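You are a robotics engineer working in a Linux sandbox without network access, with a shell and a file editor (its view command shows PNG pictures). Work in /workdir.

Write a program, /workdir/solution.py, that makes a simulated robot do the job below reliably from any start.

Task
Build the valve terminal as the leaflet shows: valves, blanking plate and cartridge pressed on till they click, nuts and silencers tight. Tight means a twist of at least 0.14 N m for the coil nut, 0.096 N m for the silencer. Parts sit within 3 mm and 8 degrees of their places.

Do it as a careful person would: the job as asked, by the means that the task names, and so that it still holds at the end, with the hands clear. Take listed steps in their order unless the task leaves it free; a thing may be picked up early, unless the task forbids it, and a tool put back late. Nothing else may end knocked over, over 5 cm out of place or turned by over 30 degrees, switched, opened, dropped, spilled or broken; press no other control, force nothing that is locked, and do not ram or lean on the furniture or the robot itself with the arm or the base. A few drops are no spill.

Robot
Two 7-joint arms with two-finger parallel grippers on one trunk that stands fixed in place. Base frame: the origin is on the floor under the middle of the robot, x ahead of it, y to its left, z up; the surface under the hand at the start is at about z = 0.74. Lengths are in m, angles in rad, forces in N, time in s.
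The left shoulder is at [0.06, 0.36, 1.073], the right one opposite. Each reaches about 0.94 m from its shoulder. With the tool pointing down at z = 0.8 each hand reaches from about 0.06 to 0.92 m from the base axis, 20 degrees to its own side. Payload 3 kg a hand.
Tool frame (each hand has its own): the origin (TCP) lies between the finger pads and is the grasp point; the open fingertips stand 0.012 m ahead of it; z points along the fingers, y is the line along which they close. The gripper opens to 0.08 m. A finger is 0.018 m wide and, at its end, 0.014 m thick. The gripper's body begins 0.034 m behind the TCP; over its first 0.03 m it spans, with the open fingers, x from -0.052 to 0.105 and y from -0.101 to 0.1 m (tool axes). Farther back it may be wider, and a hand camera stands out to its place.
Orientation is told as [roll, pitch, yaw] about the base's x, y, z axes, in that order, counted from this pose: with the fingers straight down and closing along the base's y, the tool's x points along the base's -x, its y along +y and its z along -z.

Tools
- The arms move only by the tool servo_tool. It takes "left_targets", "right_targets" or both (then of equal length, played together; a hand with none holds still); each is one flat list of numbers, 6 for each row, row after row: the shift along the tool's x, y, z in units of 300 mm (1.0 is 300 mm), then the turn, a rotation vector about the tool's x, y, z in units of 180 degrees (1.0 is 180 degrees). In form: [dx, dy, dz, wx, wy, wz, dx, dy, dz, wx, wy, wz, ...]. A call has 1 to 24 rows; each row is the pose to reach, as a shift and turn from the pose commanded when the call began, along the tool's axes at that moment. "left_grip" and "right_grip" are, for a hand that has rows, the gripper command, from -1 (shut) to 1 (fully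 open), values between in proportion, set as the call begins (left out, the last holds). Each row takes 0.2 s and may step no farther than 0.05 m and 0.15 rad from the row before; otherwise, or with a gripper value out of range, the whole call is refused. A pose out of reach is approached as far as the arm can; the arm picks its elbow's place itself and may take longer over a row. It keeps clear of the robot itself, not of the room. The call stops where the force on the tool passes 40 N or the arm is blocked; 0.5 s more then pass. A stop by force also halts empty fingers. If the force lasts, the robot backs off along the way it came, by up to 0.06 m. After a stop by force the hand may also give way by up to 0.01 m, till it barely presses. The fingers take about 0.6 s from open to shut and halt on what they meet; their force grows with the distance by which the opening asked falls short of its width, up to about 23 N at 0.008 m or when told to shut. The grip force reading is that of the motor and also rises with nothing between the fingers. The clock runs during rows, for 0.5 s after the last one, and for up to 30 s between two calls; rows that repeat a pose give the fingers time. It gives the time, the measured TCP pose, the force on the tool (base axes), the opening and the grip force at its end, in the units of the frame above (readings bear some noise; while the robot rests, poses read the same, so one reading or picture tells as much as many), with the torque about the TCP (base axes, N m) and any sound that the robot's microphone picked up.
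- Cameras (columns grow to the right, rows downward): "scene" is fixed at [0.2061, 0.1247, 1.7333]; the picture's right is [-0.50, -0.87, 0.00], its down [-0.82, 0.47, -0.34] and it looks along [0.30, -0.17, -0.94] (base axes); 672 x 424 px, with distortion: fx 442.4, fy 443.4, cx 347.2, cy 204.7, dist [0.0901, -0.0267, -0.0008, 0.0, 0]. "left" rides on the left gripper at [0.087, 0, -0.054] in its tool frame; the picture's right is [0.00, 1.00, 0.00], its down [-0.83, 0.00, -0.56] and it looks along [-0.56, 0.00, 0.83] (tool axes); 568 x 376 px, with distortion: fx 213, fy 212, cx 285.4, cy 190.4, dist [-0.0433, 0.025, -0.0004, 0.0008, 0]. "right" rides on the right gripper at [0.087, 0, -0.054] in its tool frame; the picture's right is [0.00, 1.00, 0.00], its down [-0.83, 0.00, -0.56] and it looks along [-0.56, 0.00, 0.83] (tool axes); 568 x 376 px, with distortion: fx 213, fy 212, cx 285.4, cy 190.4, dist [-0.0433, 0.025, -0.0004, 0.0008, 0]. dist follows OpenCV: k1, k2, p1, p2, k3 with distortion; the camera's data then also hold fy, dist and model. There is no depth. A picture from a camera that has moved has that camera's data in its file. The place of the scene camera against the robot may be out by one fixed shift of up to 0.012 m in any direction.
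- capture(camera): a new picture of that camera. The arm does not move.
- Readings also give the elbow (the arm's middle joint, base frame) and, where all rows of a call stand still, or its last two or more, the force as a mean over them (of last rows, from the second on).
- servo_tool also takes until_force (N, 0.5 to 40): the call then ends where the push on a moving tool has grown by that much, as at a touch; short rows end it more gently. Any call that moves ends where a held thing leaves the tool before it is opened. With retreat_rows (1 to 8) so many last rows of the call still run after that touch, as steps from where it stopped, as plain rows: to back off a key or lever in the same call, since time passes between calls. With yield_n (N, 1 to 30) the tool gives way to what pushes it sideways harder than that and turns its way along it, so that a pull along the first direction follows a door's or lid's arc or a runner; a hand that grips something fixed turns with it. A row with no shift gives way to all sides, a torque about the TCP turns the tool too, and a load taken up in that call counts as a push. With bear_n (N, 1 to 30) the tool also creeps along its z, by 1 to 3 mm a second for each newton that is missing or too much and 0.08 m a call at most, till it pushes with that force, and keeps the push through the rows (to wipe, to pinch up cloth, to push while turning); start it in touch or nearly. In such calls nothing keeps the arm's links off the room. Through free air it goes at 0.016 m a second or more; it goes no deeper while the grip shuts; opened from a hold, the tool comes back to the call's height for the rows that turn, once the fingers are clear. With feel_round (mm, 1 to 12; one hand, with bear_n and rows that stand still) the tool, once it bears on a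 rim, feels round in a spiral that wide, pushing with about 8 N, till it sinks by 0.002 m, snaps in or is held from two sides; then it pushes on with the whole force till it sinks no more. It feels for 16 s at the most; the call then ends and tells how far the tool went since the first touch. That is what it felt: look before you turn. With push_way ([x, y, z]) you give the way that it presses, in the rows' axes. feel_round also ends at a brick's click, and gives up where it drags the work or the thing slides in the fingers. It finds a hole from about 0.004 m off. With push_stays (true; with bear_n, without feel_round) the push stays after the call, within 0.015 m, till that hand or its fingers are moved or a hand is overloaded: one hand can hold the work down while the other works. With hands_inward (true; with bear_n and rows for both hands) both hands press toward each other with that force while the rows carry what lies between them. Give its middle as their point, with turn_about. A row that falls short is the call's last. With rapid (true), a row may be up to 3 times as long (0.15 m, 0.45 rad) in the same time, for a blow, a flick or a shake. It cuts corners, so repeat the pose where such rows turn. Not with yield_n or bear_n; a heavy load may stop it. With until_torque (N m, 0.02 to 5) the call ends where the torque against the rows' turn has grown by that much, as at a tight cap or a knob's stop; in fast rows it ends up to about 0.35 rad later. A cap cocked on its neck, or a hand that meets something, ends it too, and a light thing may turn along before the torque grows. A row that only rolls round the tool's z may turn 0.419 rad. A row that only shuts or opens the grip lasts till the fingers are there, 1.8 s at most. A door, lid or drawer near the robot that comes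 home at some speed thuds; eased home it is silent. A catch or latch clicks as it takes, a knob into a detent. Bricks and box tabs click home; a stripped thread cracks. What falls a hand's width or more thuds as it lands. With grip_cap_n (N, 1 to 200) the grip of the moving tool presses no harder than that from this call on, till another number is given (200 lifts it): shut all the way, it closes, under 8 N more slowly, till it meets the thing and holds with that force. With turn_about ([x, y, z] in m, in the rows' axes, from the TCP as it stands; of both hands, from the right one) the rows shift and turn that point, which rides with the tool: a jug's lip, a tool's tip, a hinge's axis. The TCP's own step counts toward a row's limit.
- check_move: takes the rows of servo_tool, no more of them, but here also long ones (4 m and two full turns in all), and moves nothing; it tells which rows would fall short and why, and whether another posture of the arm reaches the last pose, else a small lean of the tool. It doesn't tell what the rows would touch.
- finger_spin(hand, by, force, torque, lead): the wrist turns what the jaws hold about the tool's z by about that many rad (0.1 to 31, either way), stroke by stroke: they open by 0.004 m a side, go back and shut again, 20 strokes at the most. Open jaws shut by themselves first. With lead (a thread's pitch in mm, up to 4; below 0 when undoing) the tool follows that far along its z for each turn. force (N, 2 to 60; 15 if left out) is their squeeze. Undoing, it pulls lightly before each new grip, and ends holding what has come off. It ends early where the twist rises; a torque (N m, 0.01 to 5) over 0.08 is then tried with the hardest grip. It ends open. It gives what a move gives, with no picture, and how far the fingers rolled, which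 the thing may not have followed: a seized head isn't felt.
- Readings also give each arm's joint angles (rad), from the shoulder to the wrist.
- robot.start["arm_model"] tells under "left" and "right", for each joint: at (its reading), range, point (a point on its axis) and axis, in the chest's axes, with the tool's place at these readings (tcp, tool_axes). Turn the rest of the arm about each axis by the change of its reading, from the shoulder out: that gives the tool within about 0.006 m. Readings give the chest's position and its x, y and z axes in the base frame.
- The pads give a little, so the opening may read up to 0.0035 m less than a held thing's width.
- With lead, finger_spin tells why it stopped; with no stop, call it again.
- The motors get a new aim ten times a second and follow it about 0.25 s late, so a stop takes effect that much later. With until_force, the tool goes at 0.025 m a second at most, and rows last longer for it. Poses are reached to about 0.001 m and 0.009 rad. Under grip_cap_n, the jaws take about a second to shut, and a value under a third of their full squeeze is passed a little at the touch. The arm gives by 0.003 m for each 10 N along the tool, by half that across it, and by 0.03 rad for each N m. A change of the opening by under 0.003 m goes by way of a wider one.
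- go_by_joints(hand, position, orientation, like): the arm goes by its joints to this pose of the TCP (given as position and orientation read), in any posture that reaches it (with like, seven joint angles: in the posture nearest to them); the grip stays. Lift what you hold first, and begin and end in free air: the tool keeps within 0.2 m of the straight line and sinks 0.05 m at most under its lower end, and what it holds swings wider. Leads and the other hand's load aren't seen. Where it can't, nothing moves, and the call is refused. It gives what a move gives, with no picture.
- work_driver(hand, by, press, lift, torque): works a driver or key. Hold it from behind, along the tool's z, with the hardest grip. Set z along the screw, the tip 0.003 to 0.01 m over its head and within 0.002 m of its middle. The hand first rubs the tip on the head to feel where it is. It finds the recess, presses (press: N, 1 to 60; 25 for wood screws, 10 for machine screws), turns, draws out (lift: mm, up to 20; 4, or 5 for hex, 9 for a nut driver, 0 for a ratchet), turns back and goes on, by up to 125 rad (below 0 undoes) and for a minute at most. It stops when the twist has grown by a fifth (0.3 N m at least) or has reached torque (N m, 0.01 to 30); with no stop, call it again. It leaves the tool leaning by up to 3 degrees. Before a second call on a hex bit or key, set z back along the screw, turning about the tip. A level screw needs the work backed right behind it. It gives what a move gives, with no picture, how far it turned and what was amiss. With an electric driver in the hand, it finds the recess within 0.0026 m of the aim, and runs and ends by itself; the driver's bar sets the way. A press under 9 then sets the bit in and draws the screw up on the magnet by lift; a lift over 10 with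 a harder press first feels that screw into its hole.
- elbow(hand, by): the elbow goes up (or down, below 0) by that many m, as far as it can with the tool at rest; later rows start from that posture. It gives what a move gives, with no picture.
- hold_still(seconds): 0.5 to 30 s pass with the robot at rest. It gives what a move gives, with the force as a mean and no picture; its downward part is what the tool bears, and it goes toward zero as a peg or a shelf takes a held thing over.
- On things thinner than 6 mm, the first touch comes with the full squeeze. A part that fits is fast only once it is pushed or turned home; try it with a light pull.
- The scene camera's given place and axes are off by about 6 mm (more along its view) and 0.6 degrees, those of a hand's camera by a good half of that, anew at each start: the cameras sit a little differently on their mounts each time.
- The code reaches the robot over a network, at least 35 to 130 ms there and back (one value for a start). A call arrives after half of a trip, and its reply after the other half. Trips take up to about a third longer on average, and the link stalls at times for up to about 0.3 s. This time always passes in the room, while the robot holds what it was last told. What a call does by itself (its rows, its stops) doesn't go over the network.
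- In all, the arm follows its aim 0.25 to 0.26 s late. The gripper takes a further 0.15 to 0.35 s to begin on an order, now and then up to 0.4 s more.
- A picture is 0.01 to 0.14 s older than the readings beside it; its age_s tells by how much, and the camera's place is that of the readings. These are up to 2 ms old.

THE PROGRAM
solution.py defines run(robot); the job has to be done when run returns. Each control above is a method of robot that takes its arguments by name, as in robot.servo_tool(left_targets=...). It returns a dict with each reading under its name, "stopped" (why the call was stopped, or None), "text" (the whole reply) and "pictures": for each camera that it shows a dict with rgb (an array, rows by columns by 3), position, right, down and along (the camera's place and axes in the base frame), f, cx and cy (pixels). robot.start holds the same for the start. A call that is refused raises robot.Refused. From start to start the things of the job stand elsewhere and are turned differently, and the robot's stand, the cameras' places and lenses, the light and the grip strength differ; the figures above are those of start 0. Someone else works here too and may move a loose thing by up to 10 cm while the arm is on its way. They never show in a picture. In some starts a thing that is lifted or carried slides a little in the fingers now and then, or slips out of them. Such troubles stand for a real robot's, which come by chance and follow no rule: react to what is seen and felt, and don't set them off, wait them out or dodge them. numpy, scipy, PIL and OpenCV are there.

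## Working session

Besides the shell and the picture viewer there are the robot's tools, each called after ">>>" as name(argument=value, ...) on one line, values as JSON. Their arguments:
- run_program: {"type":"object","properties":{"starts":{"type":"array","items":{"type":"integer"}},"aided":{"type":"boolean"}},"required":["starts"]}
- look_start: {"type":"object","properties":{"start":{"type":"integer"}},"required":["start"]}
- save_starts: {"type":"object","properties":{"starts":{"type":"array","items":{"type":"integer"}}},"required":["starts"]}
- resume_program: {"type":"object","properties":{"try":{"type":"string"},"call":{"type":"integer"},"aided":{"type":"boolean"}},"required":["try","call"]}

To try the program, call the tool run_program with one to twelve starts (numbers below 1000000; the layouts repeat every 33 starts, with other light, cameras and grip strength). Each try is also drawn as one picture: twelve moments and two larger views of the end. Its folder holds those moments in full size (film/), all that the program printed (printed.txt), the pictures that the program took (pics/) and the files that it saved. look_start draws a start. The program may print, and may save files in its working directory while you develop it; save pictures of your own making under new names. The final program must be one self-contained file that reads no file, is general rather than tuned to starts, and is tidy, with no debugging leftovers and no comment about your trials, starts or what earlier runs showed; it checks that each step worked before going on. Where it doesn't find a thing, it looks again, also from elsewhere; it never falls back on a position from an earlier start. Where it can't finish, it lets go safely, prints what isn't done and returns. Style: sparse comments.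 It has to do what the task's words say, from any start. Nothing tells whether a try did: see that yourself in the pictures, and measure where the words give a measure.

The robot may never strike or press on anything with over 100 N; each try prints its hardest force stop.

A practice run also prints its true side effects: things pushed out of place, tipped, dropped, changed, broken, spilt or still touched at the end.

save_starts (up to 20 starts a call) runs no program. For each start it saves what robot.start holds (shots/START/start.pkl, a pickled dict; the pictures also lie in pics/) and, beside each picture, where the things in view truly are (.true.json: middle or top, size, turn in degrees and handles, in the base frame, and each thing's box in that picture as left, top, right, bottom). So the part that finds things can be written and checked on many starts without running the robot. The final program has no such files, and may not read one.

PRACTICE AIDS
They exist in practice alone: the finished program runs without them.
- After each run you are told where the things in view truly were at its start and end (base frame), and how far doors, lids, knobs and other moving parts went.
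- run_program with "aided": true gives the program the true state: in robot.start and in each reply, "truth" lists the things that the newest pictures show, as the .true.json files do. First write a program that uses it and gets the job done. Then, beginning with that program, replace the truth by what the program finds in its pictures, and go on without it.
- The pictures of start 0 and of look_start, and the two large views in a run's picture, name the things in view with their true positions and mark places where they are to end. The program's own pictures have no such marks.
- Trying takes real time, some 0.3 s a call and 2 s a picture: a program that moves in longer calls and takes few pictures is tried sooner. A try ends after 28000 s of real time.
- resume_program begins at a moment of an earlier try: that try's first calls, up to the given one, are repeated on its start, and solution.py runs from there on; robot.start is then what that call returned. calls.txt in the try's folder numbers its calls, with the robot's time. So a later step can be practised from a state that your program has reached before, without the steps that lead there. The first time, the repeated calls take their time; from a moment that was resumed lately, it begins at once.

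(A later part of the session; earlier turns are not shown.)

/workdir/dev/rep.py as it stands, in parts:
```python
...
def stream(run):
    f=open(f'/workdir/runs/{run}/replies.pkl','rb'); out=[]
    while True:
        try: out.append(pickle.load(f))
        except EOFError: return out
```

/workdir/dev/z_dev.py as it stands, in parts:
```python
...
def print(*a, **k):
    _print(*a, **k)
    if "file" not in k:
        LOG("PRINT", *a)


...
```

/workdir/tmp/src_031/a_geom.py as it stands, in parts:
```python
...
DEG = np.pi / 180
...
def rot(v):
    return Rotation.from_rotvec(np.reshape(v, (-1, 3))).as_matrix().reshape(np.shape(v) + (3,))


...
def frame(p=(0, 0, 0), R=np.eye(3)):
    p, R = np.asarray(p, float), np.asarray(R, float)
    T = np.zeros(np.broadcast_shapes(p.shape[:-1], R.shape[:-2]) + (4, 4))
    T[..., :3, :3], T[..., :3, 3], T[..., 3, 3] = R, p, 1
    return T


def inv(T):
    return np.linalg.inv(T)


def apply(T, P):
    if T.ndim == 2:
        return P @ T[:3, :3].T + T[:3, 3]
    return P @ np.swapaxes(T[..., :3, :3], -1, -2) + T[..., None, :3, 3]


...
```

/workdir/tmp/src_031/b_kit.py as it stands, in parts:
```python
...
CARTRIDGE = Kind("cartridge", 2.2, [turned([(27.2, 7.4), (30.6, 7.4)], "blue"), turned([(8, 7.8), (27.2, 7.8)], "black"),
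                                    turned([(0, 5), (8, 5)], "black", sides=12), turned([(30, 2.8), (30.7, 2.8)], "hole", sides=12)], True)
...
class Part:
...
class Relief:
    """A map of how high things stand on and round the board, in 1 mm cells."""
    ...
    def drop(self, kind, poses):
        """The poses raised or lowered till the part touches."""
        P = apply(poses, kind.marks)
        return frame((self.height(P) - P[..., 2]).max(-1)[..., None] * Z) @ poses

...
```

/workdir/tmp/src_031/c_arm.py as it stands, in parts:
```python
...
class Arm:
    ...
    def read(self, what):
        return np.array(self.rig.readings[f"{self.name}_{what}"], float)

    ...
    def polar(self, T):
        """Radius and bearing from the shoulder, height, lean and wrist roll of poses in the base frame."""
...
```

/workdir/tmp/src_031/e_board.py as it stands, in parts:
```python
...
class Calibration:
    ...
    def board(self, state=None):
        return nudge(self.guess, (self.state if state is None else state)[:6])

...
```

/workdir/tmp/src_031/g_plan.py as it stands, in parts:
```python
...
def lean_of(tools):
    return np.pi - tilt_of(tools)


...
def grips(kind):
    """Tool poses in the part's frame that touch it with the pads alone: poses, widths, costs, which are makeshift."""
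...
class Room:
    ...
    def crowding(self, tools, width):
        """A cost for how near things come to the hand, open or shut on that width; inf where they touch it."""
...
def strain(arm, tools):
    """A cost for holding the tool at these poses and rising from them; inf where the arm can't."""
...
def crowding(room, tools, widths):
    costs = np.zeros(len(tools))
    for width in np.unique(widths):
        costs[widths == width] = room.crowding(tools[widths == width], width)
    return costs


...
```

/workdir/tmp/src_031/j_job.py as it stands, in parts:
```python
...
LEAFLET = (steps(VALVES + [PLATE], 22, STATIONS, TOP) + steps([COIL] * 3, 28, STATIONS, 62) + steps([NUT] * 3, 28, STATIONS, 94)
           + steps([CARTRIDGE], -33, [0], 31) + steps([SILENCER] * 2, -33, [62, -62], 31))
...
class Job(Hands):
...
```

```bash
cd /workdir && cat src/h_bench.py src/i_skills.py
```

```text
# ---------------------------------------------------------------- looking and moving

class Bench:
    """Knows where the parts are, and moves the hands among them."""

    # Targets on a hand's own half of the board, and the yaws to see them from.
    TOUR = ((-170, 170, 180), (-40, 230, 90), (40, 150, 0), (-130, 150, 0), (-40, 80, -90))

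    def __init__(self, robot):
        self.rig, self.rng = Rig(robot), np.random.default_rng(0)
        self.arms = list(self.rig.arms.values())
        self.loose, self.gone, self.fitted, self.load, self.daring = [], [], [], None, 0
        views = [self.unpack(picture, name) for name, picture in robot.start["pictures"].items()]
        self.calibration = Calibration(find_board(views))
        for view in views:
            if view.name in SIDE:
                self.calibration.add(view)
        self.rig.board = self.calibration.board()

    def room(self, *absent):
        return Room([part for part in self.loose + self.fitted if part not in absent], self.daring)

    def carried(self, arm):
        """The part in the hand, where it now is."""
        return [Part(self.load.kind, arm.pose @ self.load.pose)] if self.load else []

    def jaws(self, name, tool):
        return [apply(tool, P) for solid in JAW for P in jaws(solid.corners, self.rig.arms[name].width)]

    def unpack(self, picture, name):
        view = View(picture, name)
        return view.without(self.jaws(name, view.pose @ inv(CAMERA)), 6 * MM) if name in SIDE else view

    def look(self, arm):
        """A picture of the hand camera, placed by the board's lines; it also corrects the hand's own pose."""
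        picture = self.rig.call("capture", camera=arm.name)["pictures"][arm.name]
        things = self.loose + self.fitted + self.carried(arm)
        lines = self.unpack(picture, arm.name).without([body for part in things for body in part.bodies])
        self.calibration.add(lines)
        self.calibration.place(lines)
        self.rig.board = self.calibration.board()
        arm.bias = lines.pose @ inv(self.calibration.expected(arm.name, lines.given, self.calibration.state))
        view = View(picture, arm.name)
        view.pose, view.measured, view.information = lines.pose, lines.measured, lines.information
        return view.without(self.jaws(arm.name, arm.pose), 2.5 * MM)

    def play(self, arm, poses, opening=None, **options):
        """Runs through the poses; returns why the hand was stopped, if it was."""
        stopped = arm.play(poses, opening, **options)["stopped"] or ""
        if self.load and (arm.width < self.load.width - 4 * MM or "left the tool" in stopped):
            name, self.load = self.load.kind.name, None
            raise Mishap(f"the {name} slipped out of the fingers")
        return stopped

    def use(self, arm):
        """Makes this the working arm, afresh from its berth if it is cramped; the other one gets out of the way."""
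        for other in self.arms:
            if (other.astray or other.swivel > 1.5) if other is arm else other.miss(other.berth) > 0.05:
                self.park(other)
        self.arms.sort(key=lambda other: other is not arm)

    def park(self, arm):
        """Takes the empty hand to its berth. An arm that is caught at a joint's end swings up whole, then goes by its joints."""
        try:
            self.travel(arm, arm.berth)
        except Mishap:
            shoulder = apply(inv(self.rig.board), arm.shoulder)
            turns = np.arange(8)[:, None] * 0.05 * unit(np.cross(arm.pose[:3, 3] - shoulder, Z))
            arc = frame(shoulder, rot(turns)) @ frame(-shoulder) @ arm.pose
            self.play(arm, arc[:1 + np.sum(arc[:, 2, 3] < 0.28)], until_force=8)
        LOG("berth", arm.name, arm.read("joint angles"), arm.pose[:3, 3])
        if (arm.astray or arm.swivel > 0.3) and arm.pose[2, 3] > 0.25:
            arm.unwind()
            LOG("unwound", arm.read("joint angles"), arm.miss(arm.berth) * 1000)
        if arm.astray:
            raise Mishap(f"the {arm.name} hand did not get to its berth")

    def follow(self, arm, poses, opening=None, **options):
        """Runs through the poses, and sees that the hand gets to the last."""
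        goal = poses[-1]
        stopped = self.play(arm, poses + [goal], opening, **options)
        if not stopped and arm.miss(goal) > 6 * MM:
            stopped = self.play(arm, list(arm.path(arm.pose, goal)) + [goal], **options)
        arm.astray = bool(stopped) or arm.miss(goal) > 10 * MM
        if arm.astray:
            LOG("astray", arm.miss(goal) * 1000, arm.read("joint angles"), arm.read("position"), self.rig.readings["text"][:300])
            raise Mishap(f"the {arm.name} hand did not get through")

    def travel(self, arm, goal, opening=None):
        """Takes the empty hand over everything to the goal, or to the lowest safe pose above it."""
        room, start = self.room(), arm.pose
        points = np.vstack([PALM, fingers(arm.width, opening or arm.width)])
        goal = shifted(goal, max(0, room.ceilings(goal[None], points)[0] - goal[2, 3]) * Z)
        way = np.concatenate([[start], arm.path(start, goal, 0.045, 0.28)])
        way[:, 2, 3] = way[:, 2, 3].clip(room.ceilings(np.concatenate([[start], arm.path(start, goal, 0.01, 0.06)]), points).max())
        rise = straight(start, way[0], 0.04)
        if rise and opening is not None:
            self.play(arm, rise + rise[-1:], rapid=True)
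            rise = straight(arm.pose, way[0], 0.04)
        self.follow(arm, rise + rise[-1:] + list(way[1:]) + [way[-1]] + straight(way[-1], goal, 0.04), opening, rapid=True)

    def carry(self, arm, goal):
        """Takes the load to above the goal: slowly, and low, most of all near the table's edge, so that it would not fall far."""
        points = np.vstack([PALM, fingers(arm.width), apply(self.load.pose, self.load.kind.marks)])
        way = np.concatenate([[arm.pose], arm.path(arm.pose, goal @ inv(self.load.pose), 0.01, 0.06)])
        tallest = max(kind.size for kind, n in STOCK.items() if sum(part.kind is kind for part in self.fitted) < n)
        heights = self.room().ceilings(way, points, np.minimum(tallest, way[:, :1, 3] + 0.17))
        heights[0] = max(heights[0], way[0, 2, 3])
        k = np.arange(len(way))
        way[:, 2, 3] = (heights - 0.01 * (abs(k - k[:, None]) - 2).clip(0)).max(1)
        rise, sink = straight(arm.pose, way[0], 0.02), straight(way[-1], shifted(way[-1], (heights[-1] - way[-1, 2, 3]) * Z), 0.02)
        self.follow(arm, rise + [way[0]] + list(way[1:-1][1::2]) + [way[-1]] + sink)

    def feel(self, arm, goal, force=5):
        """Moves straight toward the goal; True if the hand touched something on the way."""
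        return bool(self.play(arm, straight(arm.pose, goal, 4.5 * MM) or [goal], until_force=force))

    def trim(self, arm, goal, point, slack=0.3 * MM):
        """Corrects the hand till this point of it is upright over where it belongs."""
        for _ in range(4):
            miss = difference(goal, arm.pose, point)
            if norm(miss[:2]) < slack and abs(miss[2]) < MM and norm(miss[3:]) < 0.012:
                break
            if self.play(arm, [goal] * 2, until_force=6):
                break

    def snapshot(self, arm, target, yaw, distance, slant=10):
        """A view of the target from the nearest stance that the arm can take, or None."""
        turns, slants = (a.ravel() for a in np.meshgrid([0, 25, -25, 50, -50, 90, -90], [10, 22, 35, 48]))
        tools = np.array([arm.gaze(target, distance, *angles) for angles in zip(yaw + turns * DEG, slants * DEG)])
        costs = abs(turns) / 60 + abs(slants - slant) / 25 + 0.1 * strain(arm, tools)
        if np.isfinite(costs.min()):
            self.use(arm)
            self.travel(arm, tools[costs.argmin()], 0.08)
            return self.look(arm)

    def tour(self, jitter):
        views = []
        for arm in list(self.arms):
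            stops = [(np.array([x, arm.side * y, 0]) * MM, -arm.side * yaw * DEG) for x, y, yaw in self.TOUR]
            stops = [(p + self.rng.normal(0, 0.03, 3) * [1, 1, 0] * jitter, yaw + self.rng.normal(0, 0.6) * jitter) for p, yaw in stops]
            rolls = [arm.polar(self.rig.board @ T)[5] for T in [arm.pose] + [frame(p, attitude(yaw)) for p, yaw in stops]]
            order = np.argsort(rolls[1:])[::1 if rolls[0] < np.mean(rolls[1:]) else -1]
            views += [self.snapshot(arm, *stops[k], 0.23) for k in order]
        return views

    def close_ups(self, spot):
        """Views of a spot from above and, to tell which end of a part is up, from two sides."""
        yaw = self.rng.uniform(-0.5, 0.5)
        near, far = sorted(self.arms, key=lambda arm: -arm.side * spot[1] - 0.1 * (arm is self.arms[0]))
        stances = [(spot, yaw + turn, 0.25, slant) for turn, slant in ((-1.1, 35), (0, 10), (1.1, 35))]
        return [self.snapshot(near, *stance) or self.snapshot(far, *stance) for stance in stances]

    def missing(self):
        counts = {kind: n - sum(part.kind is kind for part in self.loose + self.fitted) for kind, n in STOCK.items()}
        return {kind: n for kind, n in counts.items() if n > 0}

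    def take_stock(self, views):
        """Forgets the parts that the views show to be gone, and looks in them for the missing ones."""
        views = [view for view in views if view]
        for view in views:
            self.calibration.place(view)
        for part in list(self.loose):
            sights = [self.sight_of(part, view) for view in sorted(views, key=lambda view: norm(view.eye - part.centre))[:2]]
            if shows(sights, part) and quality(sights, part.kind, part.pose) < 0.2:
                self.forget(part)
        known = self.loose + self.fitted
        for part in find_parts([Sight(view, known) for view in views], self.missing(), known, self.rng):
            self.loose.append(part)
            for old in self.gone:
                if old.kind is part.kind and part.kind.apart(old.pose, part.pose) < 4 * MM:
                    part.doubts, part.failures = old.doubts, old.failures

    def forget(self, part):
        self.loose.remove(part)
        self.gone.append(part)

    def search(self, kind, spot=None):
        """Looks till no part is missing; if need be, till none of this kind is."""
        if spot is not None:
            self.take_stock(self.close_ups(spot))
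        for jitter in range(4):
            if self.missing() and (jitter < 2 or kind in self.missing()):
                self.take_stock(self.tour(min(jitter, 1)))

    def sight_of(self, part, view):
        """The view without the parts that may hide this one."""
        nearer = [other for other in self.loose + self.fitted if norm(other.centre - view.eye) < norm(part.centre - view.eye)]
        return Sight(view.without([body for other in nearer for body in other.bodies]))


def straight(start, goal, step):
    d = difference(goal, start)
    n = int(np.ceil(max(norm(d[:3]) - MM, 0) / step))
    return [nudge(start, d * (i + 1) / n) for i in range(n)]


def shows(sights, part):
    """Whether a good share of the part would be seen."""
    return likeness(sights, part.kind, part.pose[None], True)[1, 0] > 0.1 * part.kind.fine[2].sum()


# ---------------------------------------------------------------- handling

class Load:
    """A part in the fingers, with its pose in the tool frame."""

    def __init__(self, kind, pose, width):
        self.kind, self.pose, self.width = kind, pose, width


class Thread:
    """Turns to the seat and the twist asked for; the pitch, then heights over the foot and widths to spin and to tighten at."""

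    def __init__(self, turns, torque, *sizes):
        self.turns, self.torque = turns, torque
        self.pitch, self.level, self.width, self.knurl, self.knurl_width = np.array(sizes) * MM


THREADS = {NUT: Thread(6, 0.14, 1.25, 9.5, 21.2, 8.5, 21.2), SILENCER: Thread(3, 0.096, 1, 28, 15, 18.5, 18.6)}


def rings(*radii):
    return [np.zeros(3)] + [rot(2 * np.pi * k / n * Z) @ -X * radius for radius, n in radii for k in range(n)]


class Hands(Bench):
    """Takes parts, puts them down, and fits them."""

    SEARCH = rings((1.0 * MM, 5), (2.0 * MM, 7))
    turns = 0.0

    def confirm(self, arm, part, room):
        """Checks on the part from above it; False if it turned out to lie otherwise than was thought."""
        sight = self.sight_of(part, self.look(arm))
        if part.doubts > 1 or not shows([sight], part):
            return True
        pose = settle([sight.view], part.kind, part.pose, room.relief) if tilt_of(part.pose) < DEG else part.pose
        if quality([sight], part.kind, pose) > 0.45 and part.kind.apart(pose, part.pose) < 2.5 * MM:
            turn = difference(pose, part.pose)[3:] * (not part.kind.round)
            part.pose = nudge(part.pose, np.r_[difference(pose, part.pose, part.kind.core)[:3], turn], part.kind.core)
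            return True
        LOG("doubt", part.kind.name, quality([sight], part.kind, pose), part.kind.apart(pose, part.pose) * 1000)
        part.doubts += 1
        self.forget(part)
        self.search(part.kind, part.centre)
        return False

    def take(self, plan):
        """Picks the part up; False if the plan has to be made anew."""
        arm, part = plan.arm, plan.part
        pick = part.pose @ plan.grip
        slant = 0.03 * upward(pick) * (abs(pick[2, 1]) > 0.05)
        part.failures.append(pick)
        self.use(arm)
        self.travel(arm, shifted(pick, slant), plan.width + SPARE)
        if not self.confirm(arm, part, self.room(part)):
            part.failures.pop()
            return False
        pick = part.pose @ plan.grip
        self.forget(part)
        for goal in (shifted(pick, slant if slant.any() else 0.025 * Z), pick):
            if self.feel(arm, goal) and norm(arm.pose[:3, 3] - pick[:3, 3]) > 3 * MM:
                raise Mishap(f"something is in the way to the {part.kind.name}")
        if arm.miss(pick) > 2 * MM:
            self.feel(arm, pick)
        arm.grip(0)
        LOG("grip", plan.width * 1000, arm.width * 1000, float(arm.read("finger_force")), arm.force)
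        if not 0.7 * plan.width < arm.width < plan.width + 4.5 * MM:
            arm.grip(plan.width + SPARE)
            raise Mishap(f"the fingers missed the {part.kind.name}")
        self.gone.remove(part)
        nominal = inv(plan.grip)
        off = difference(inv(arm.pose) @ part.pose, nominal, plan.grip[:3, 3])
        self.load = Load(part.kind, nudge(nominal, off * [1, 0, 1, 0, 1, 0], plan.grip[:3, 3]), arm.width)
        if slant.any():
            self.play(arm, straight(arm.pose, shifted(arm.pose, slant), 0.01))
        return True

    def inspect_load(self, arm):
        """Measures how the part sits in the fingers; it may have slid up or down."""
        view, kind = self.look(arm), self.load.kind
        start, pivot = arm.pose @ self.load.pose, inv(self.load.pose)[:3, 3]
        prior = spread([0.3 * MM, 0.3 * MM, 1.5 * MM], [0.004, 0.004, 0.1 if kind in VALVES else 0.005])
        slides = np.arange(-4, 9) * 1.5 * MM
        poses, _, found = map(np.array, zip(*(align([view], kind.outline, shifted(start, -slide * Z), prior, (3, 2, 1.5), pivot)
                                              for slide in slides)))
        total, area = Sight(view).likeness(kind, poses, True)
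        moved = abs(difference(poses, start, pivot)[:, 2])
        k = np.argmax(found + 0.3 * total / (area + 1e-6) / kind.clarity - 6 * moved - 0.04 * (moved > 2 * MM))
        LOG("load", kind.name, found[k], total[k] / (area[k] + 1e-6) / kind.clarity, difference(poses[k], start, pivot) * 1000,
            TRUTH(self.rig.board @ poses[k], kind))
        if found[k] > 0.25:
            self.load.pose = inv(arm.pose) @ poses[k]

    def let_go(self, arm):
        width, self.load = self.load.width, None
        arm.grip(width + SPARE)

    def put_down(self, plan):
        arm, kind = plan.arm, plan.part.kind
        self.carry(arm, plan.goal)
        level = (plan.goal @ inv(self.load.pose))[2, 3]
        self.inspect_load(arm)
        goal = plan.goal @ inv(self.load.pose)
        goal[2, 3] = min(goal[2, 3], level) - 4 * MM
        self.feel(arm, goal, 3)
        pose = arm.pose @ self.load.pose
        height = apply(pose, kind.shape.corners)[:, 2].min()
        LOG("down", height * 1000)
        if DEG < tilt_of(plan.goal) < 9 * DEG:
            # A slim part might topple: its foot stays put while the fingers draw its top back.
            self.play(arm, [shifted(arm.pose, 0.7 * difference(at_rest(kind, plan.goal), plan.goal, plan.grip[:3, 3])[:3])] * 2)
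        self.let_go(arm)
        if height > 8 * MM:
            raise Mishap(f"the {kind.name} came down on something")
        self.loose.append(Part(kind, at_rest(kind, shifted(pose, -height * Z))))

    def height(self, arm, goal):
        """How far the load is above the goal."""
        return (arm.pose @ self.load.pose)[2, 3] - goal[2, 3]

    def touches(self, arm, goal, lead):
        """Sets the load down on the goal, then on spots round it, and yields its height; astray, that is lead."""
        self.carry(arm, goal)
        self.inspect_load(arm)
        for offset in self.SEARCH:
            hover = shifted(goal, offset + (lead + 3.5 * MM) * Z) @ inv(self.load.pose)
            if hover[2, 3] < arm.pose[2, 3]:
                self.feel(arm, hover)
            else:
                above = shifted(arm.pose, (hover[2, 3] - arm.pose[2, 3]) * Z)
                self.play(arm, [above, *arm.path(above, hover), hover])
            self.trim(arm, hover, self.load.pose[:3, 3])
            LOG("hover", offset * 1000, ((arm.pose @ self.load.pose)[:3, 3] - goal[:3, 3]) * 1000)
            self.feel(arm, shifted(arm.pose, -(lead + 7.5 * MM) * Z), 4)
            LOG("touch", ((arm.pose @ self.load.pose)[:3, 3] - goal[:3, 3]) * 1000, arm.force)
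            if self.height(arm, goal) > 3 * MM:
                self.inspect_load(arm)
            yield self.height(arm, goal)
        raise Mishap(f"the {self.load.kind.name} did not go on")

    def sink(self, arm, goal):
        """Feels round with the load till it slides down to the goal; True if it got there."""
        for _ in range(3):
            if self.height(arm, goal) > 3 * MM:
                stopped = self.play(arm, [arm.pose] * 2, bear_n=5, feel_round=2, push_way=(-arm.pose[2, :3]).tolist())
                LOG("sink", ((arm.pose @ self.load.pose)[:3, 3] - goal[:3, 3]) * 1000, arm.force, stopped)
        return self.height(arm, goal) <= 3 * MM

    def press(self, arm, force):
        """Pushes down till a catch takes or the force is reached, and steers against any sideways load."""
        start, catches, pushed = arm.pose, self.rig.catches, np.zeros(3)
        inward = unit((apply(inv(self.rig.board), arm.shoulder) - start[:3, 3]) * [1, 1, 0])
        sideways = np.zeros(3)
        for _ in range(12):
            step = (0.25 * inward - Z) * 2 * MM + 0.1 * MM * sideways
            stopped = self.play(arm, [shifted(arm.pose, step)] * 3)
            pushed, sideways = (pushed + step) * (not stopped), arm.force * [1, 1, 0]
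            LOG("press", arm.force, (arm.pose[:3, 3] - start[:3, 3]) * 1000, self.rig.catches)
            if stopped or self.rig.catches > catches or arm.force[2] > force - 3 or start[2, 3] - arm.pose[2, 3] > 8 * MM:
                break
        if pushed.any():
            self.play(arm, [shifted(arm.pose, arm.pose[:3, 3] - start[:3, 3] - pushed)] * 2)

    def holds_fast(self, arm):
        """Pulls lightly at the load."""
        start = arm.pose
        for _ in range(7):
            self.play(arm, [shifted(arm.pose, MM * Z)] * 4)
            LOG("pull", arm.force, (arm.pose[:3, 3] - start[:3, 3]) * 1000)
            if arm.force[2] < -1.2 or arm.pose[2, 3] - start[2, 3] > 3 * MM:
                break
        return arm.force[2] < -1.2

    def prod(self, part, force):
        """Presses on the top of a fitted part with the shut fingertips; returns how much too high they met it."""
        top = apply(part.pose, np.r_[HOLDS[part.kind][0][0][0] * MM, 0, part.kind.shape.corners[:, 2].max()])
        yaws, pitches = (a.ravel() * DEG for a in np.meshgrid(ANYHOW, (0, 8, -8, 15, -15, 22)))
        tools = frame(top + 9 * MM * abs(np.sin(pitches))[:, None] * Z, attitude(yaws, pitches)) @ frame(-12 * MM * Z)
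        costs = self.room().crowding(shifted(tools, 2 * MM * Z), 0) + 5 * abs(pitches)
        for arm in self.arms:
            rolls = arm.polar(self.rig.board @ np.concatenate([[arm.pose], tools]))[:, 5]
            total = costs + strain(arm, tools) + 0.1 * abs(rolls[1:] - rolls[0])
            if np.isfinite(total.min()):
                break
        else:
            raise Mishap(f"no room to press on the {part.kind.name}")
        tool = tools[total.argmin()]
        self.use(arm)
        self.travel(arm, tool, 0.0)
        self.feel(arm, shifted(tool, -3 * MM * Z), 4)
        height = arm.pose[2, 3] - tool[2, 3]
        if force:
            self.press(arm, force)
        LOG("prod", part.kind.name, height * 1000, (arm.pose[2, 3] - tool[2, 3]) * 1000, lean_of(tool) / DEG, self.rig.catches)
        return min(height, arm.pose[2, 3] - tool[2, 3])

    def roll(self, arm, axis, angle, sink=0.0, **options):
        """Grips and turns clockwise round the upright axis; returns whether a torque stopped it, and how far it got."""
        start, upright = arm.pose, lean_of(arm.pose) < 3 * DEG
        n = int(np.ceil(angle / (0.4 if upright else 0.14)))
        shares = np.arange(n + 1) / n
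        if upright:
            rows = start @ frame(sink * shares[:, None] * Z, rot(angle * shares[:, None] * Z))
        else:
            rows = shifted(twirl(start, axis, angle * shares), -sink * shares[:, None] * Z)
        stopped = self.play(arm, rows, 0.0, **options, **({"yield_n": 2} if upright and sink else {}))
        before, after = arm.polar(self.rig.board @ np.array([start, arm.pose]))[:, 5]
        LOG("roll", after - before, stopped[-60:-50], arm.pose[:3, 3] * 1000, arm.width * 1000, arm.force, arm.read("ft_torque")[2], self.rig.catches, YAW(arm))
        return "torque" in stopped, after - before

    def stroke(self, arm, axis, angle):
        return self.roll(arm, axis, angle, (0.3 + 0.17 * angle) * MM, until_torque=0.1)

    def regrip(self, arm, tool, width, room):
        """Opens and goes to the start of a stroke."""
        start, axis = arm.pose, tool[:3, 3] + 8 * MM * tool[:3, 2]
        beside = norm(start[:3, 3] - tool[:3, 3]) < 0.015 and abs(tool[2, 0] - start[2, 0]) < 3 * DEG and arm.swivel < 1.5
        if beside:
            before, after = arm.polar(self.rig.board @ np.array([start, tool]))[:, 5]
            n = int(np.ceil(abs(after - before) / (0.4 if lean_of(tool) < 3 * DEG else 0.14) + 0.01))
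            way = twirl(tool, axis, (before - after) * np.linspace(1, 0, n + 1))
            beside = np.isfinite(room.crowding(way, width)).all()
        if beside:
            arm.grip(width + SPARE)
            self.play(arm, list(way) + [tool], rapid=True)
        else:
            arm.grip(max(arm.width, width + SPARE))
            self.use(arm)
            self.travel(arm, tool, width + SPARE)
            if self.feel(arm, tool) and arm.miss(tool) > 3 * MM:
                raise Mishap("something is in the way of the fingers")

    def start_thread(self, arm, goal):
        """Turns the load onto its thread."""
        thread, room = THREADS[self.load.kind], self.room()
        axis = goal[:3, 3] + thread.level * Z
        for height in self.touches(arm, shifted(goal, thread.turns * thread.pitch * Z), 4 * MM):
            if height < 3.5 * MM:
                way = twirl(arm.pose, axis, np.arange(1, 50) * 0.1)
                rolls = arm.polar(self.rig.board @ way)[:, 5] - arm.sense * arm.range[6].mean()
                free = (room.crowding(way, self.load.width) < 1) & np.isfinite(strain(arm, way)) & (rolls < 2.5)
                self.turns = self.stroke(arm, axis, 0.1 * max(1, np.argmin(np.r_[free, False])))[1] / (2 * np.pi)
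                if self.holds_fast(arm):
                    return self.let_go(arm)

    def strokes(self, part, level, width):
        """Brings the open fingers to the part again and again; yields the arm, the axis and the angle it can turn by."""
        axis, room = part.pose[:3, 3] + level * Z, self.room(part)
        arm, tool, angle = plan_stroke(axis, width, room, self.arms)
        if angle < 0.3:
            raise Mishap(f"no room to turn the {part.kind.name}")
        while True:
            self.regrip(arm, tool, width, room)
            self.trim(arm, tool, 8 * MM * Z, (0.3 if part.kind is NUT else 0.6) * MM)
            yield arm, axis, angle

    def tighten(self, part, thread):
        """Turns on in small steps; True once the part has withstood more than the twist asked for."""
        twists = []
        for arm, axis, angle in self.strokes(part, thread.knurl, thread.knurl_width):
            for _ in range(int(min(angle, 1.3) / 0.09)):
                # Plain rows, because the hand's recoil from a torque stop would loosen the thread again.
                self.roll(arm, axis, 0.09)
                twists = sorted(twists + [arm.read("ft_torque")[2]])
                tight = len(twists) > 6 and twists[-3] > thread.torque + np.interp(len(twists), (12, 40), (0.06, 0.005))
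                if tight or len(twists) > 55:
                    LOG("tight", tight, len(twists), np.array(twists[-5:]))
                    arm.grip(thread.knurl_width + SPARE)
                    return tight

    def screw(self, part):
        """Runs a part that is on its thread down to the seat, and tightens it."""
        thread = THREADS[part.kind]
        self.turns = min(self.turns, thread.turns - 1)
        for arm, axis, angle in self.strokes(part, thread.level, thread.width):
            resisted, gained = self.stroke(arm, axis, angle)
            if arm.width < 0.7 * thread.width:
                self.fitted.remove(part)
                raise Mishap(f"the {part.kind.name} came off")
            self.turns += max(gained, 0.5) / (2 * np.pi)
            if self.turns > thread.turns + (-0.3 if resisted else 0.7):
                break
        LOG("screwed", self.turns)
        arm.grip(thread.width + SPARE)
        if not self.tighten(part, thread):
            raise Mishap(f"the {part.kind.name} is not tight yet")
```

```bash
cd /workdir && cat src/j_job.py; cat dev/build.sh; cat dev/z_dev.py; cat dev/rep.py
```

```text
# ---------------------------------------------------------------- the job

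def steps(kinds, x, ys, z):
    return [Part(kind, frame(np.array([x, y, z]) * MM)) for kind, y in zip(kinds, ys)]


LEAFLET = (steps(VALVES + [PLATE], 22, STATIONS, TOP) + steps([COIL] * 3, 28, STATIONS, 62) + steps([NUT] * 3, 28, STATIONS, 94)
           + steps([CARTRIDGE], -33, [0], 31) + steps([SILENCER] * 2, -33, [62, -62], 31))
AWKWARD = 4.0
DARING = range(4)
PROUD = 2.7 * MM


class Job(Hands):
    def reach(self, part, room, pitch=np.pi):
        """The cost of the easiest way to take the part, with the fingers at most pitch off its axis."""
        return min((costs[0] for *_, costs in takings(part, room, self.arms, pitch)), default=np.inf)

    def outlook(self, part, step, room):
        """The cost of fitting the part from where it is. For one that lies, some chance keeps the same move from coming again."""
        if tilt_of(part.pose) > 45 * DEG:
            return 20 + min(self.reach(part, room, 50 * DEG), 10) + self.rng.uniform(0, 1)
        fit = plan_fit(part, step.pose, room, self.arms)
        return fit.cost if fit else 20

    def rest_plan(self, part, step, shun=()):
        """A way to stand the part on a free place, if possible one from which it can be fitted."""
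        room = self.room(part)
        plans, tried = plan_rests(part, clearings(room, (part.centre, step.centre), shun), room, self.arms), []
        for plan in plans:
            if len(tried) < 10 and all(part.kind.apart(plan.goal, other.goal) > 0.015 for other in tried):
                tried.append(plan)
                plan.then = self.outlook(Part(part.kind, at_rest(part.kind, plan.goal)), step, room)
                if plan.then < AWKWARD:
                    break
        return min(tried, key=lambda plan: plan.cost + 2 * plan.then, default=None)

    def rescue_plan(self):
        """A way to move a part that the coming steps would put out of the fingers' reach."""
        todo = [step for step in LEAFLET if step not in self.fitted]
        for part in [part for part in self.loose if not part.vetted]:
            part.vetted = True
            last = max(k for k, step in enumerate(todo) if step.kind is part.kind)
            later = [other for other in self.loose if other is not part and any(step.kind is other.kind for step in todo[last:])]
            for self.daring in DARING:
                then = self.reach(part, Room(self.fitted + todo[:last] + later, self.daring))
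                now = self.reach(part, self.room(part)) if then > 3 else then
                plan = now < then - 1 and self.rest_plan(part, todo[last]) if np.isfinite(now) else self.clearing_plan(part)
                if plan:
                    part.vetted = False
                    return plan
                if np.isfinite(now):
                    break

    def clearing_plan(self, part):
        """A way to move a neighbour that keeps the fingers from the part."""
        near = sorted((other for other in self.loose if other is not part and norm(other.centre - part.centre) < 0.14),
                      key=lambda other: norm(other.centre - part.centre))
        for count, other in enumerate(near, 1):
            if np.isfinite(self.reach(part, self.room(part, *near[:count]))):
                return self.rest_plan(other, next(step for step in LEAFLET[::-1] if step.kind is other.kind), [part.centre])

    def next_plan(self, step):
        def best(plans):
            return min(filter(None, plans), key=lambda plan: plan.cost + 2 * (plan.then or 0), default=None)

        rescue, parts = self.rescue_plan(), [part for part in self.loose if part.kind is step.kind]
        if rescue:
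            return rescue
        for self.daring in DARING:
            fit = best(plan_fit(part, step.pose, self.room(part), self.arms) for part in parts)
            if fit and fit.cost < AWKWARD:
                return fit
            rest = best(self.rest_plan(part, step) for part in parts)
            plan = fit if fit and not (rest and rest.then < fit.cost - 1) else rest or best(map(self.clearing_plan, parts))
            if plan:
                return plan
        for part in parts:
            self.forget(part)
        raise Mishap(f"found no {step.kind.name} that the fingers can get at", 2 if parts else 5)

    def snap_on(self, arm, goal):
        """Presses the load home, or leaves it on its seat for the fingertips to press."""
        catches = self.rig.catches
        for height in self.touches(arm, goal, 7 * MM):
            if self.rig.catches == catches and 3 * MM < height < 6.8 * MM:
                self.press(arm, 12)
                if self.rig.catches == catches:
                    self.inspect_load(arm)
            if self.rig.catches > catches or self.height(arm, goal) < 3 * MM:
                break
        if self.rig.catches == catches:
            self.press(arm, 20)
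        self.let_go(arm)

    def mount(self, step, plan):
        if step.kind in THREADS:
            self.start_thread(plan.arm, plan.goal)
        elif step.kind is COIL:
            for _ in self.touches(plan.arm, plan.goal, 41 * MM):
                if self.sink(plan.arm, plan.goal):
                    break
            self.let_go(plan.arm)
        else:
            self.snap_on(plan.arm, plan.goal)
        self.fitted.append(step)

    def place(self, step):
        """Takes one part in hand; True if that brought the step's part to its place."""
        if not any(part.kind is step.kind for part in self.loose):
            self.search(step.kind)
        plan = self.next_plan(step)
        LOG("plan", plan.part.kind.name, plan.then, self.daring, plan.arm.name, plan.cost, plan.part.centre * 1000, tilt_of(plan.part.pose) / DEG,
            lean_of(plan.grip) / DEG, plan.goal[:3, 3] * 1000)
        if self.take(plan):
            if plan.then is None:
                self.mount(step, plan)
            else:
                self.put_down(plan)
        return step in self.fitted

    def fasten(self, step):
        """Screws a threaded part tight, and sees that it is down and that all catches hold."""
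        if step.kind in THREADS:
            self.screw(step)
            if self.prod(step, 18 if step.kind is NUT else 0) > PROUD:
                raise Mishap(f"the {step.kind.name} is not down yet")
        self.secure(step)
        return True

    def secure(self, step):
        """Presses on the snapped parts, from the step's place outward, till the missing clicks are heard or all are home."""
        snapped = [part for part in self.fitted if part.kind not in (COIL, NUT, SILENCER)]
        nuts = [part for part in self.fitted if part.kind is NUT]
        for part in sorted(snapped, key=lambda part: norm(part.centre - step.centre)):
            top = next((nut for nut in nuts if part.kind in VALVES and abs(nut.centre[1] - part.centre[1]) < MM), part)
            if self.rig.catches < len(snapped) and self.prod(top, 30) > PROUD:
                if part is step:
                    self.fitted.remove(step)
                raise Mishap(f"the {part.kind.name} is not home")
        self.rig.catches = len(snapped)

    def recover(self, kind):
        """Frees the hand after a mishap and finds out where things now are."""
        arm = self.arms[0]
        if self.load:
            self.shed(arm)
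        spot = arm.pose[:3, 3] * [1, 1, 0]
        arm.grip(min(arm.width + SPARE, 0.08))
        if self.missing():
            self.search(kind, spot)

    def shed(self, arm):
        """Stands what the hand holds on a free place, or else right below; what is stuck stays where it is."""
        load, room = self.load, self.room()
        if self.feel(arm, shifted(arm.pose, 0.045 * Z), 8):
            return self.let_go(arm)
        now = arm.pose @ load.pose
        spots = clearings(room, [now[:3, 3]])[0]
        s, yaw = (a.ravel() for a in np.meshgrid(range(len(spots)), np.array(ANYHOW) * DEG))
        goals = frame(spots[s], rot(yaw[:, None] * Z) @ now[:3, :3])
        goals = room.relief.drop(load.kind, goals)
        tools = goals @ inv(load.pose)
        costs = room.crowding(tools, load.width) + strain(arm, tools) + 0.1 * s + 0.1 * abs(wrap(yaw))
        with contextlib.suppress(Mishap):
            self.put_down(Plan(0, arm, Part(load.kind, now), inv(load.pose), load.width, goals[costs.argmin()]))
        if self.load:
            self.feel(arm, shifted(arm.pose, -arm.pose[2, 3] * Z), 3)
            self.let_go(arm)

    def persist(self, step):
        """Works on the step till it is done, or till there have been too many mishaps."""
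        upset, patience = False, 14
        for _ in range(40):
            try:
                if upset:
                    self.recover(step.kind)
                upset = False
                if (step in self.fitted or self.place(step)) and self.fasten(step):
                    return True
            except Mishap as mishap:
                print(f"Mishap: {mishap}.")
                upset, patience = True, patience - mishap.weight
                if patience <= 0:
                    break
        return False

    def build(self):
        """Works through the leaflet; returns the steps that were not done."""
        return list(itertools.dropwhile(self.persist, LEAFLET))

    def withdraw(self):
        if self.load:
            self.shed(self.arms[0])
        for arm in self.arms:
            arm.grip(min(arm.width + SPARE, 0.08))
            self.park(arm)


def run(robot):
    job = Job(robot)
    left = job.build()
    for _ in range(3):
        try:
            job.withdraw()
            break
        except Mishap as mishap:
            print(f"Mishap: {mishap}.")
    print("Not done: " + ", ".join(step.kind.name for step in left) + "." if left else "The valve terminal is built.")
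#!/bin/bash
cd /workdir
if [ "$1" = final ]; then python3 dev/strip.py; else cat src/*.py dev/z_dev.py > solution.py; fi
python3 -m py_compile solution.py && wc -l solution.py


import pickle, time, traceback
_log = open("log.txt", "w")
_stream = open("replies.pkl", "wb")
_state = dict(t=0, n=0)


def LOG(*a):
    with np.printoptions(precision=2, suppress=True, linewidth=200):
        print("%4d %6.1f" % (_state["n"], _state["t"]), *["%.2f" % x if isinstance(x, float) else x for x in a], file=_log, flush=True)


def TRUTH(T, kind):
    names = {"coil": "solenoid coil", "cartridge": "supply cartridge"}
    c = apply(T, kind.shape.middle)
    things = [t for t in _state.get("truth") or [] if t["name"] == names.get(kind.name, kind.name)]
    t = min(things, key=lambda t: norm(np.array(t["centre"]) - c), default=None)
    return t and "true-believed %s yaw %.0f/%.0f tilt %s/%.0f" % (np.round((np.array(t["centre"]) - c) * 1000, 1), t["yaw"] + 90, np.arctan2(T[1, 0], T[0, 0]) / DEG, t["tilt"], tilt_of(T) / DEG)


def YAW(arm):
    p = arm.read("position")
    things = [t for t in _state.get("truth") or [] if t["name"] in ("coil nut", "silencer")]
    t = min(things, key=lambda t: norm(np.array(t["centre"]) - p), default=None)
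    return t and "yaw %.0f" % t["yaw"]


class Recorder:
    def __init__(self, robot):
        self.robot, self.start, self.Refused = robot, robot.start, robot.Refused
        pickle.dump(dict(robot.start), _stream)

    def __getattr__(self, name):
        def call(**k):
            _state["n"] += 1
            try:
                r = getattr(self.robot, name)(**k)
            except self.Refused as e:
                pickle.dump((name, k, str(e)), _stream)
                LOG("REFUSED", name, e)
                raise
            _state["t"] = r.get("time_s", _state["t"])
            _state["truth"] = r.get("truth")
            lean = dict(r, pictures={c: dict(p, rgb=None) for c, p in r.get("pictures", {}).items()})
            pickle.dump((name, k, lean), _stream)
            _stream.flush()
            if r["stopped"] and "as was asked" not in r["stopped"] and "torque grew" not in r["stopped"]:
                LOG("STOP", r["stopped"][:160])
            for line in r["text"].splitlines():
                if line.startswith("heard"):
                    LOG(line)
            return r
        return call


_run, _print = run, print


def print(*a, **k):
    _print(*a, **k)
    if "file" not in k:
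        LOG("PRINT", *a)


def run(robot):
    try:
        _run(Recorder(robot))
    except Exception:
        LOG(traceback.format_exc())
        print("CRASH", traceback.format_exc()[-600:])
    print("sim %.0f s, cpu %.0f s, %d calls" % (_state["t"], time.process_time(), _state["n"]))
import pickle
def stream(run):
    f=open(f'/workdir/runs/{run}/replies.pkl','rb'); out=[]
    while True:
        try: out.append(pickle.load(f))
        except EOFError: return out
```

```bash
cd /workdir && cat > tmp/when.py <<'E'
import sys, numpy as np
np.set_printoptions(precision=3, suppress=True, linewidth=220)
exec(open('dev/rep.py').read())
S=stream(sys.argv[1]); last=None
for n in range(1,len(S)):
    name,k,r=S[n]
    if isinstance(r,str): continue
    t=[(tuple(t['centre']),t['tilt']) for t in r.get('truth') or [] if t['name']==sys.argv[2]]
    if t and t!=last:
        h='left' if 'left_targets' in k or k.get('hand')=='left' or k.get('camera')=='left' else 'right'
        print(n,name[:5],h[0],r.get('time_s'),r.get(h+'_position'),r.get(h+'_orientation'),r.get(h+'_width'),t,(r['stopped'] or '')[:60]); last=t
E
python3 tmp/when.py 032_start2035 "supply cartridge" | head -30; grep -n "plan\|heard\|PRINT\|STOP\|doubt" runs/032_start2035/log.txt | cut -c1-190 | head -70
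```

```text
1 servo r 3.4 [0.5984, -0.5729, 1.1496] [0.0, 0.0, 0.0] 0.0801 [((0.728, -0.201, 0.763), 0)] 
497 servo r 813.3 [0.7285, -0.2012, 0.8353] [0.0, 0.005, -0.26] 0.0249 [((0.743, -0.143, 0.756), 90)] 
498 captu r None None None None [((0.744, -0.142, 0.756), 90)] 
499 servo r 814.5 [0.7287, -0.2013, 0.8569] [0.0, 0.005, -0.26] 0.0249 [((0.751, -0.112, 0.756), 90)] 
4:  23   32.8 plan red valve 0.72 0 right 3.83 [-174.07  287.23   10.17] 14.58 37.50 [-135.  120.    0.]
8:  33   66.8 plan red valve None 0 right 0.72 [-134.17  120.53   11.81] 0.00 0.00 [22. 75. 38.]
16:  51   91.3 heard: snap
18:  53   93.3 plan yellow valve None 0 right 0.73 [-186.88  184.09   11.8 ] 0.00 0.00 [22. 25. 38.]
29:  73  120.4 heard: snap
31:  75  122.9 plan green valve None 0 left 1.67 [  9.96 273.11  11.8 ] 0.00 0.00 [ 22. -25.  38.]
37:  88  147.5 heard: snap
39:  89  150.4 plan blanking plate 3.20 0 left 1.33 [  5.04 208.08   7.8 ] 0.00 7.50 [-85. 190.   0.]
43: 100  174.3 plan blanking plate None 0 right 3.20 [-84.78 189.9    7.9 ] 0.00 7.50 [ 22. -75.  38.]
48: 112  199.8 heard: snap
50: 113  200.9 plan coil None 0 right 1.06 [ -62.09 -209.52   15.8 ] 0.00 0.00 [28. 75. 62.]
56: 129  228.2 STOP stopped in row 2 (right hand): it sank and bears again, or is held from two sides; the commanded pose is now the measured one
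58: 130  229.3 plan coil None 0 right 2.05 [-181.87 -217.2    15.8 ] 0.00 7.50 [28. 25. 62.]
63: 144  252.3 plan coil None 0 right 2.03 [-102.18  -17.04   15.8 ] 0.00 0.00 [ 28. -25.  62.]
69: 162  283.6 STOP stopped in row 2 (right hand): it sank and bears again, or is held from two sides; the commanded pose is now the measured one
71: 163  284.7 plan coil nut None 0 right -0.04 [-222.73   19.89   -2.  ] 0.00 0.00 [28. 75. 94.]
78: 184  321.4 heard: pop
122: 273  451.8 heard: snap
129: 279  458.4 plan coil nut None 0 right 0.50 [-219.69  126.18   -2.  ] 0.00 0.00 [28. 25. 94.]
136: 300  500.2 heard: pop
174: 377  619.6 heard: snap
181: 383  626.3 plan coil nut None 0 left 1.47 [ 71.89 209.95   6.  ] 0.00 0.00 [ 28. -25.  94.]
186: 398  654.5 heard: pop
232: 494  803.7 heard: snap
235: 495  804.7 plan cartridge None 0 right 2.60 [  87.   -111.25   28.9 ] 0.00 0.00 [-33.   0.  31.]
237: 498  813.3 doubt cartridge -0.00 0.27
238: 505  820.8 PRINT Mishap: found no cartridge that the fingers can get at.
239: 512  830.9 PRINT Mishap: found no cartridge that the fingers can get at.
240: 519  841.2 PRINT Mishap: found no cartridge that the fingers can get at.
241: 526  851.9 PRINT Mishap: found no cartridge that the fingers can get at.
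242: 533  862.4 PRINT Mishap: found no cartridge that the fingers can get at.
243: 540  872.6 PRINT Mishap: found no cartridge that the fingers can get at.
245: 568  913.0 PRINT Mishap: found no cartridge that the fingers can get at.
248: 572  922.8 PRINT Not done: cartridge, silencer, silencer.
249: 572  922.8 PRINT sim 923 s, cpu 52 s, 572 calls
```

```bash
cd /workdir && python3 tmp/tr2.py 032_start2035 493 503 "supply cartridge"; ls runs/032_start2035/pics | tail -45 | head -12; ls runs/032_start2035/film
```

```text
493 servo l [0.669, -0.1139, 0.8673] [-0.005, -0.002, 0.785] 0.0 [([0.728, -0.201, 0.763], 0)] 
494 servo l [0.6689, -0.1139, 0.8663] [-0.005, -0.002, 0.785] 0.0  
495 servo l [0.6687, -0.1138, 0.8663] [-0.002, -0.002, 0.785] 0.0  
496 servo l [0.6403, 0.3915, 1.148] [-0.002, 0.004, 0.0] 0.0  
497 servo r [0.7285, -0.2012, 0.8353] [0.0, 0.005, -0.26] 0.0249 [([0.743, -0.143, 0.756], 90)] 
498 captu r None None None [([0.744, -0.142, 0.756], 90)] 
499 servo r [0.7287, -0.2013, 0.8569] [0.0, 0.005, -0.26] 0.0249 [([0.751, -0.112, 0.756], 90)] 
500 servo r [0.7079, -0.1601, 0.9526] [-0.001, -0.265, -1.091] 0.0794  
501 captu r None None None  
502 servo r [0.7586, -0.2153, 0.9548] [0.007, 0.176, -0.424] 0.0794  
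569_right.png
572_right.json
572_right.png
574_right.json
574_right.png
576_right.json
576_right.png
579_right.json
579_right.png
581_right.json
581_right.png
583_right.json
00_0s.png
01_53s.png
02_80s.png
03_123s.png
04_179s.png
05_223s.png
06_317s.png
07_394s.png
08_546s.png
09_749s.png
10_831s.png
11_923s.png
```

View /workdir/runs/032_start2035/film.png

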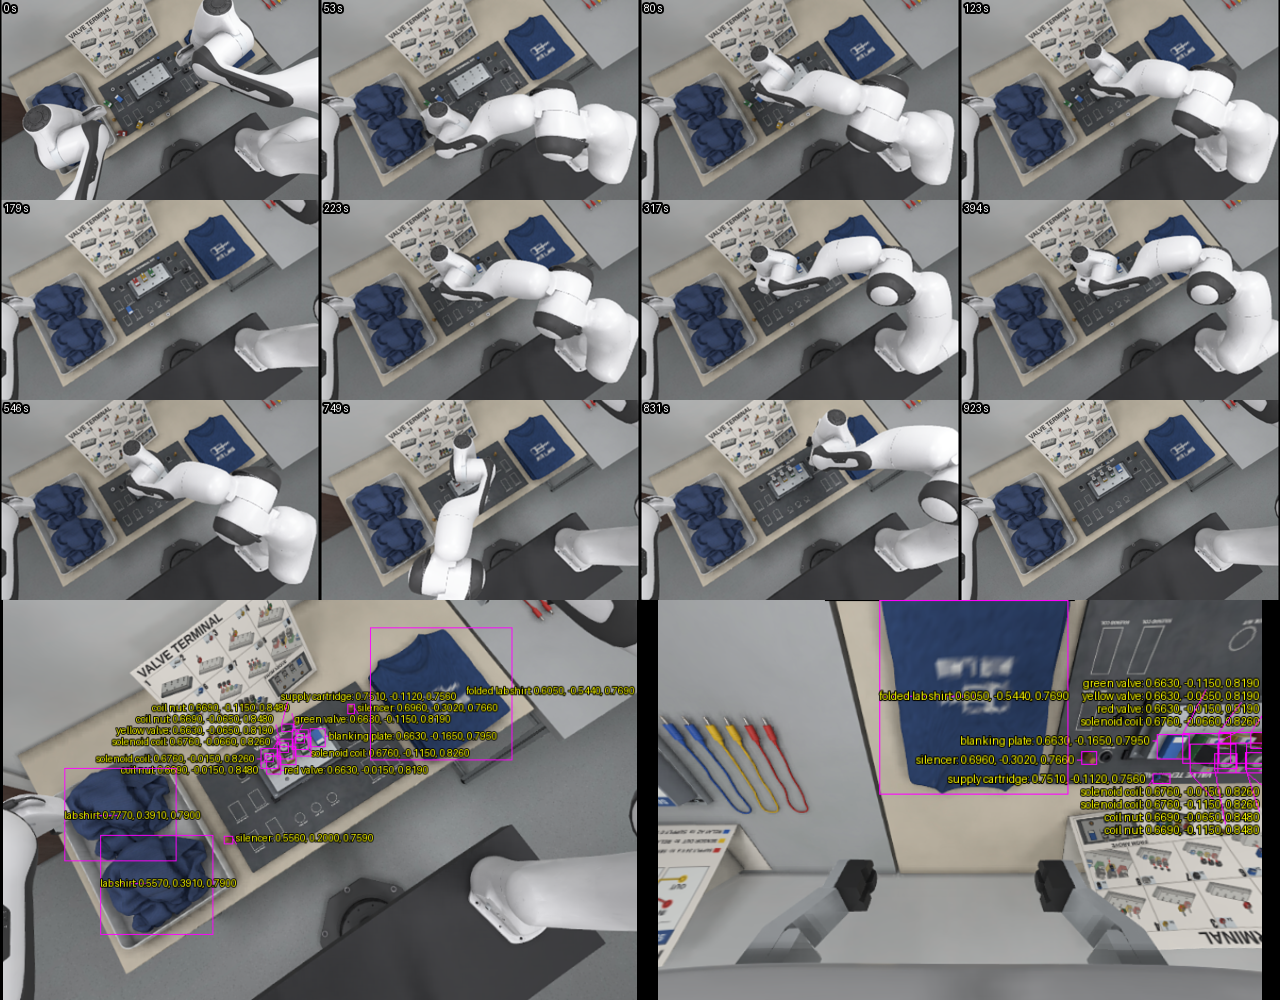

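```bash
cd /workdir && ls dev tmp | tr '\n' ' '; cat > tmp/why.py <<'E'
import sys, numpy as np, pickle, glob
np.set_printoptions(precision=3, suppress=True, linewidth=220)
exec(open('dev/rep.py').read())
src=''.join(open(f).read() for f in sorted(glob.glob('src/*.py')))
exec(src)
def LOG(*a): pass
S=stream('032_start2035')
class R:
    start=S[0]; Refused=Exception
job=Job(R)
print(job.rig.board)
for t in S[-1][2]['truth'] or S[0]['truth']:
    if t['name'] in ('supply cartridge',) or 'leaf' in t['name'] or 'card' in t['name']: print(t)
print([t['name'] for t in S[0]['truth']])
print(job.arms[0].range, job.arms[0].sense)
job.fitted=list(LEAFLET[:10])
c=apply(inv(job.rig.board), np.array([0.751,-0.112,0.756])); print(c)
for yaw in (-15,165):
  Rm=rot(yaw*DEG*Z)@rot(90*DEG*Y)
  pose=frame(c-Rm@CARTRIDGE.shape.middle,Rm)
  part=Part(CARTRIDGE,Relief().drop(CARTRIDGE,pose))
  for job.daring in range(6):
    room=job.room(part)
    poses,widths,costs,mk=grips(CARTRIDGE)
    tools=part.pose@poses
    keep=(lean_of(tools)<66*DEG)&(abs(tools[:,2,1])<0.7)
    cr=crowding(room,tools[keep],widths[keep])
    T=tools[keep][np.isfinite(cr)]
    print(yaw,job.daring,keep.sum(),len(T),[(a.name,np.isfinite(strain(a,T)).sum(), a.polar(job.rig.board@T)[:3,5]) for a in job.arms] if len(T) else '')
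E
python3 tmp/why.py
```

```text
dev: ba.py ba2.py build.sh cache.py chk.py collect.py ed.py leaf.py lib0.py lib1.py load.py m37.npy m70.npy man.pkl mos.py ov.py ov2.py rep.py replay.py shapes0.py short.sh show.py strip.py t_bad.py t_board.py t_cal.py t_coil.py t_curve.py t_dbg.py t_dims.py t_fake.py t_find.py t_flip.py t_job.py t_loads.py t_lying.py t_out.py t_paint.py t_park.py t_parts.py t_plan.py t_post.py t_slide.py t_slip.py t_stand.py t_through.py t_tight.py t_total.py t_touch.py t_twist.py t_yaw.py t_yaw2.py tracks.pkl v0.py v_loads.py z_dev.py  tmp: a.txt all.py b.py dbg.py final_v1.py final_v2.py flip.png g.py j.py k.py k2.py m.png m1035.png m2.png p1.txt p2.txt relief.png src_014 src_015 src_016 src_020 src_021 src_022 src_027 src_031 t.py t1.py tr2.py when.py [[ 1.     0.001 -0.     0.641]
 [-0.001  1.    -0.001 -0.094]
 [ 0.     0.001  1.     0.748]
 [ 0.     0.     0.     1.   ]]
{'name': 'supply cartridge', 'centre': [0.751, -0.112, 0.756], 'size': [0.016, 0.016, 0.031], 'yaw': 166.0, 'tilt': 90, 'foot_top_z': [0.745, 0.767]}
['solenoid coil', 'solenoid coil', 'solenoid coil', 'red valve', 'yellow valve', 'green valve', 'coil nut', 'coil nut', 'coil nut', 'blanking plate', 'silencer', 'silencer', 'supply cartridge', 'lab shirt', 'wash basket', 'lab shirt']
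[[-2.862  2.862]
 [-1.728  1.728]
 [-2.862  2.862]
 [ 0.105  3.037]
 [-2.862  2.862]
 [-0.576  3.124]
 [-3.648  2.077]] -1.0
[ 0.11  -0.018  0.008]
-15 0 1496 0 
-15 1 1496 0 
-15 2 1496 0 
-15 3 1496 0 
-15 4 1496 8 [('left', np.int64(0), array([2.809, 2.809, 2.807])), ('right', np.int64(7), array([-2.542, -2.542, -2.539]))]
-15 5 1496 19 [('left', np.int64(0), array([2.809, 2.809, 2.81 ])), ('right', np.int64(15), array([-2.542, -2.543, -2.543]))]
165 0 1496 0 
165 1 1496 0 
165 2 1496 0 
165 3 1496 0 
165 4 1496 5 [('left', np.int64(0), array([2.802, 2.801, 2.805])), ('right', np.int64(4), array([-2.529, -2.526, -2.534]))]
165 5 1496 8 [('left', np.int64(0), array([2.802, 2.802, 2.801])), ('right', np.int64(4), array([-2.529, -2.53 , -2.526]))]
```

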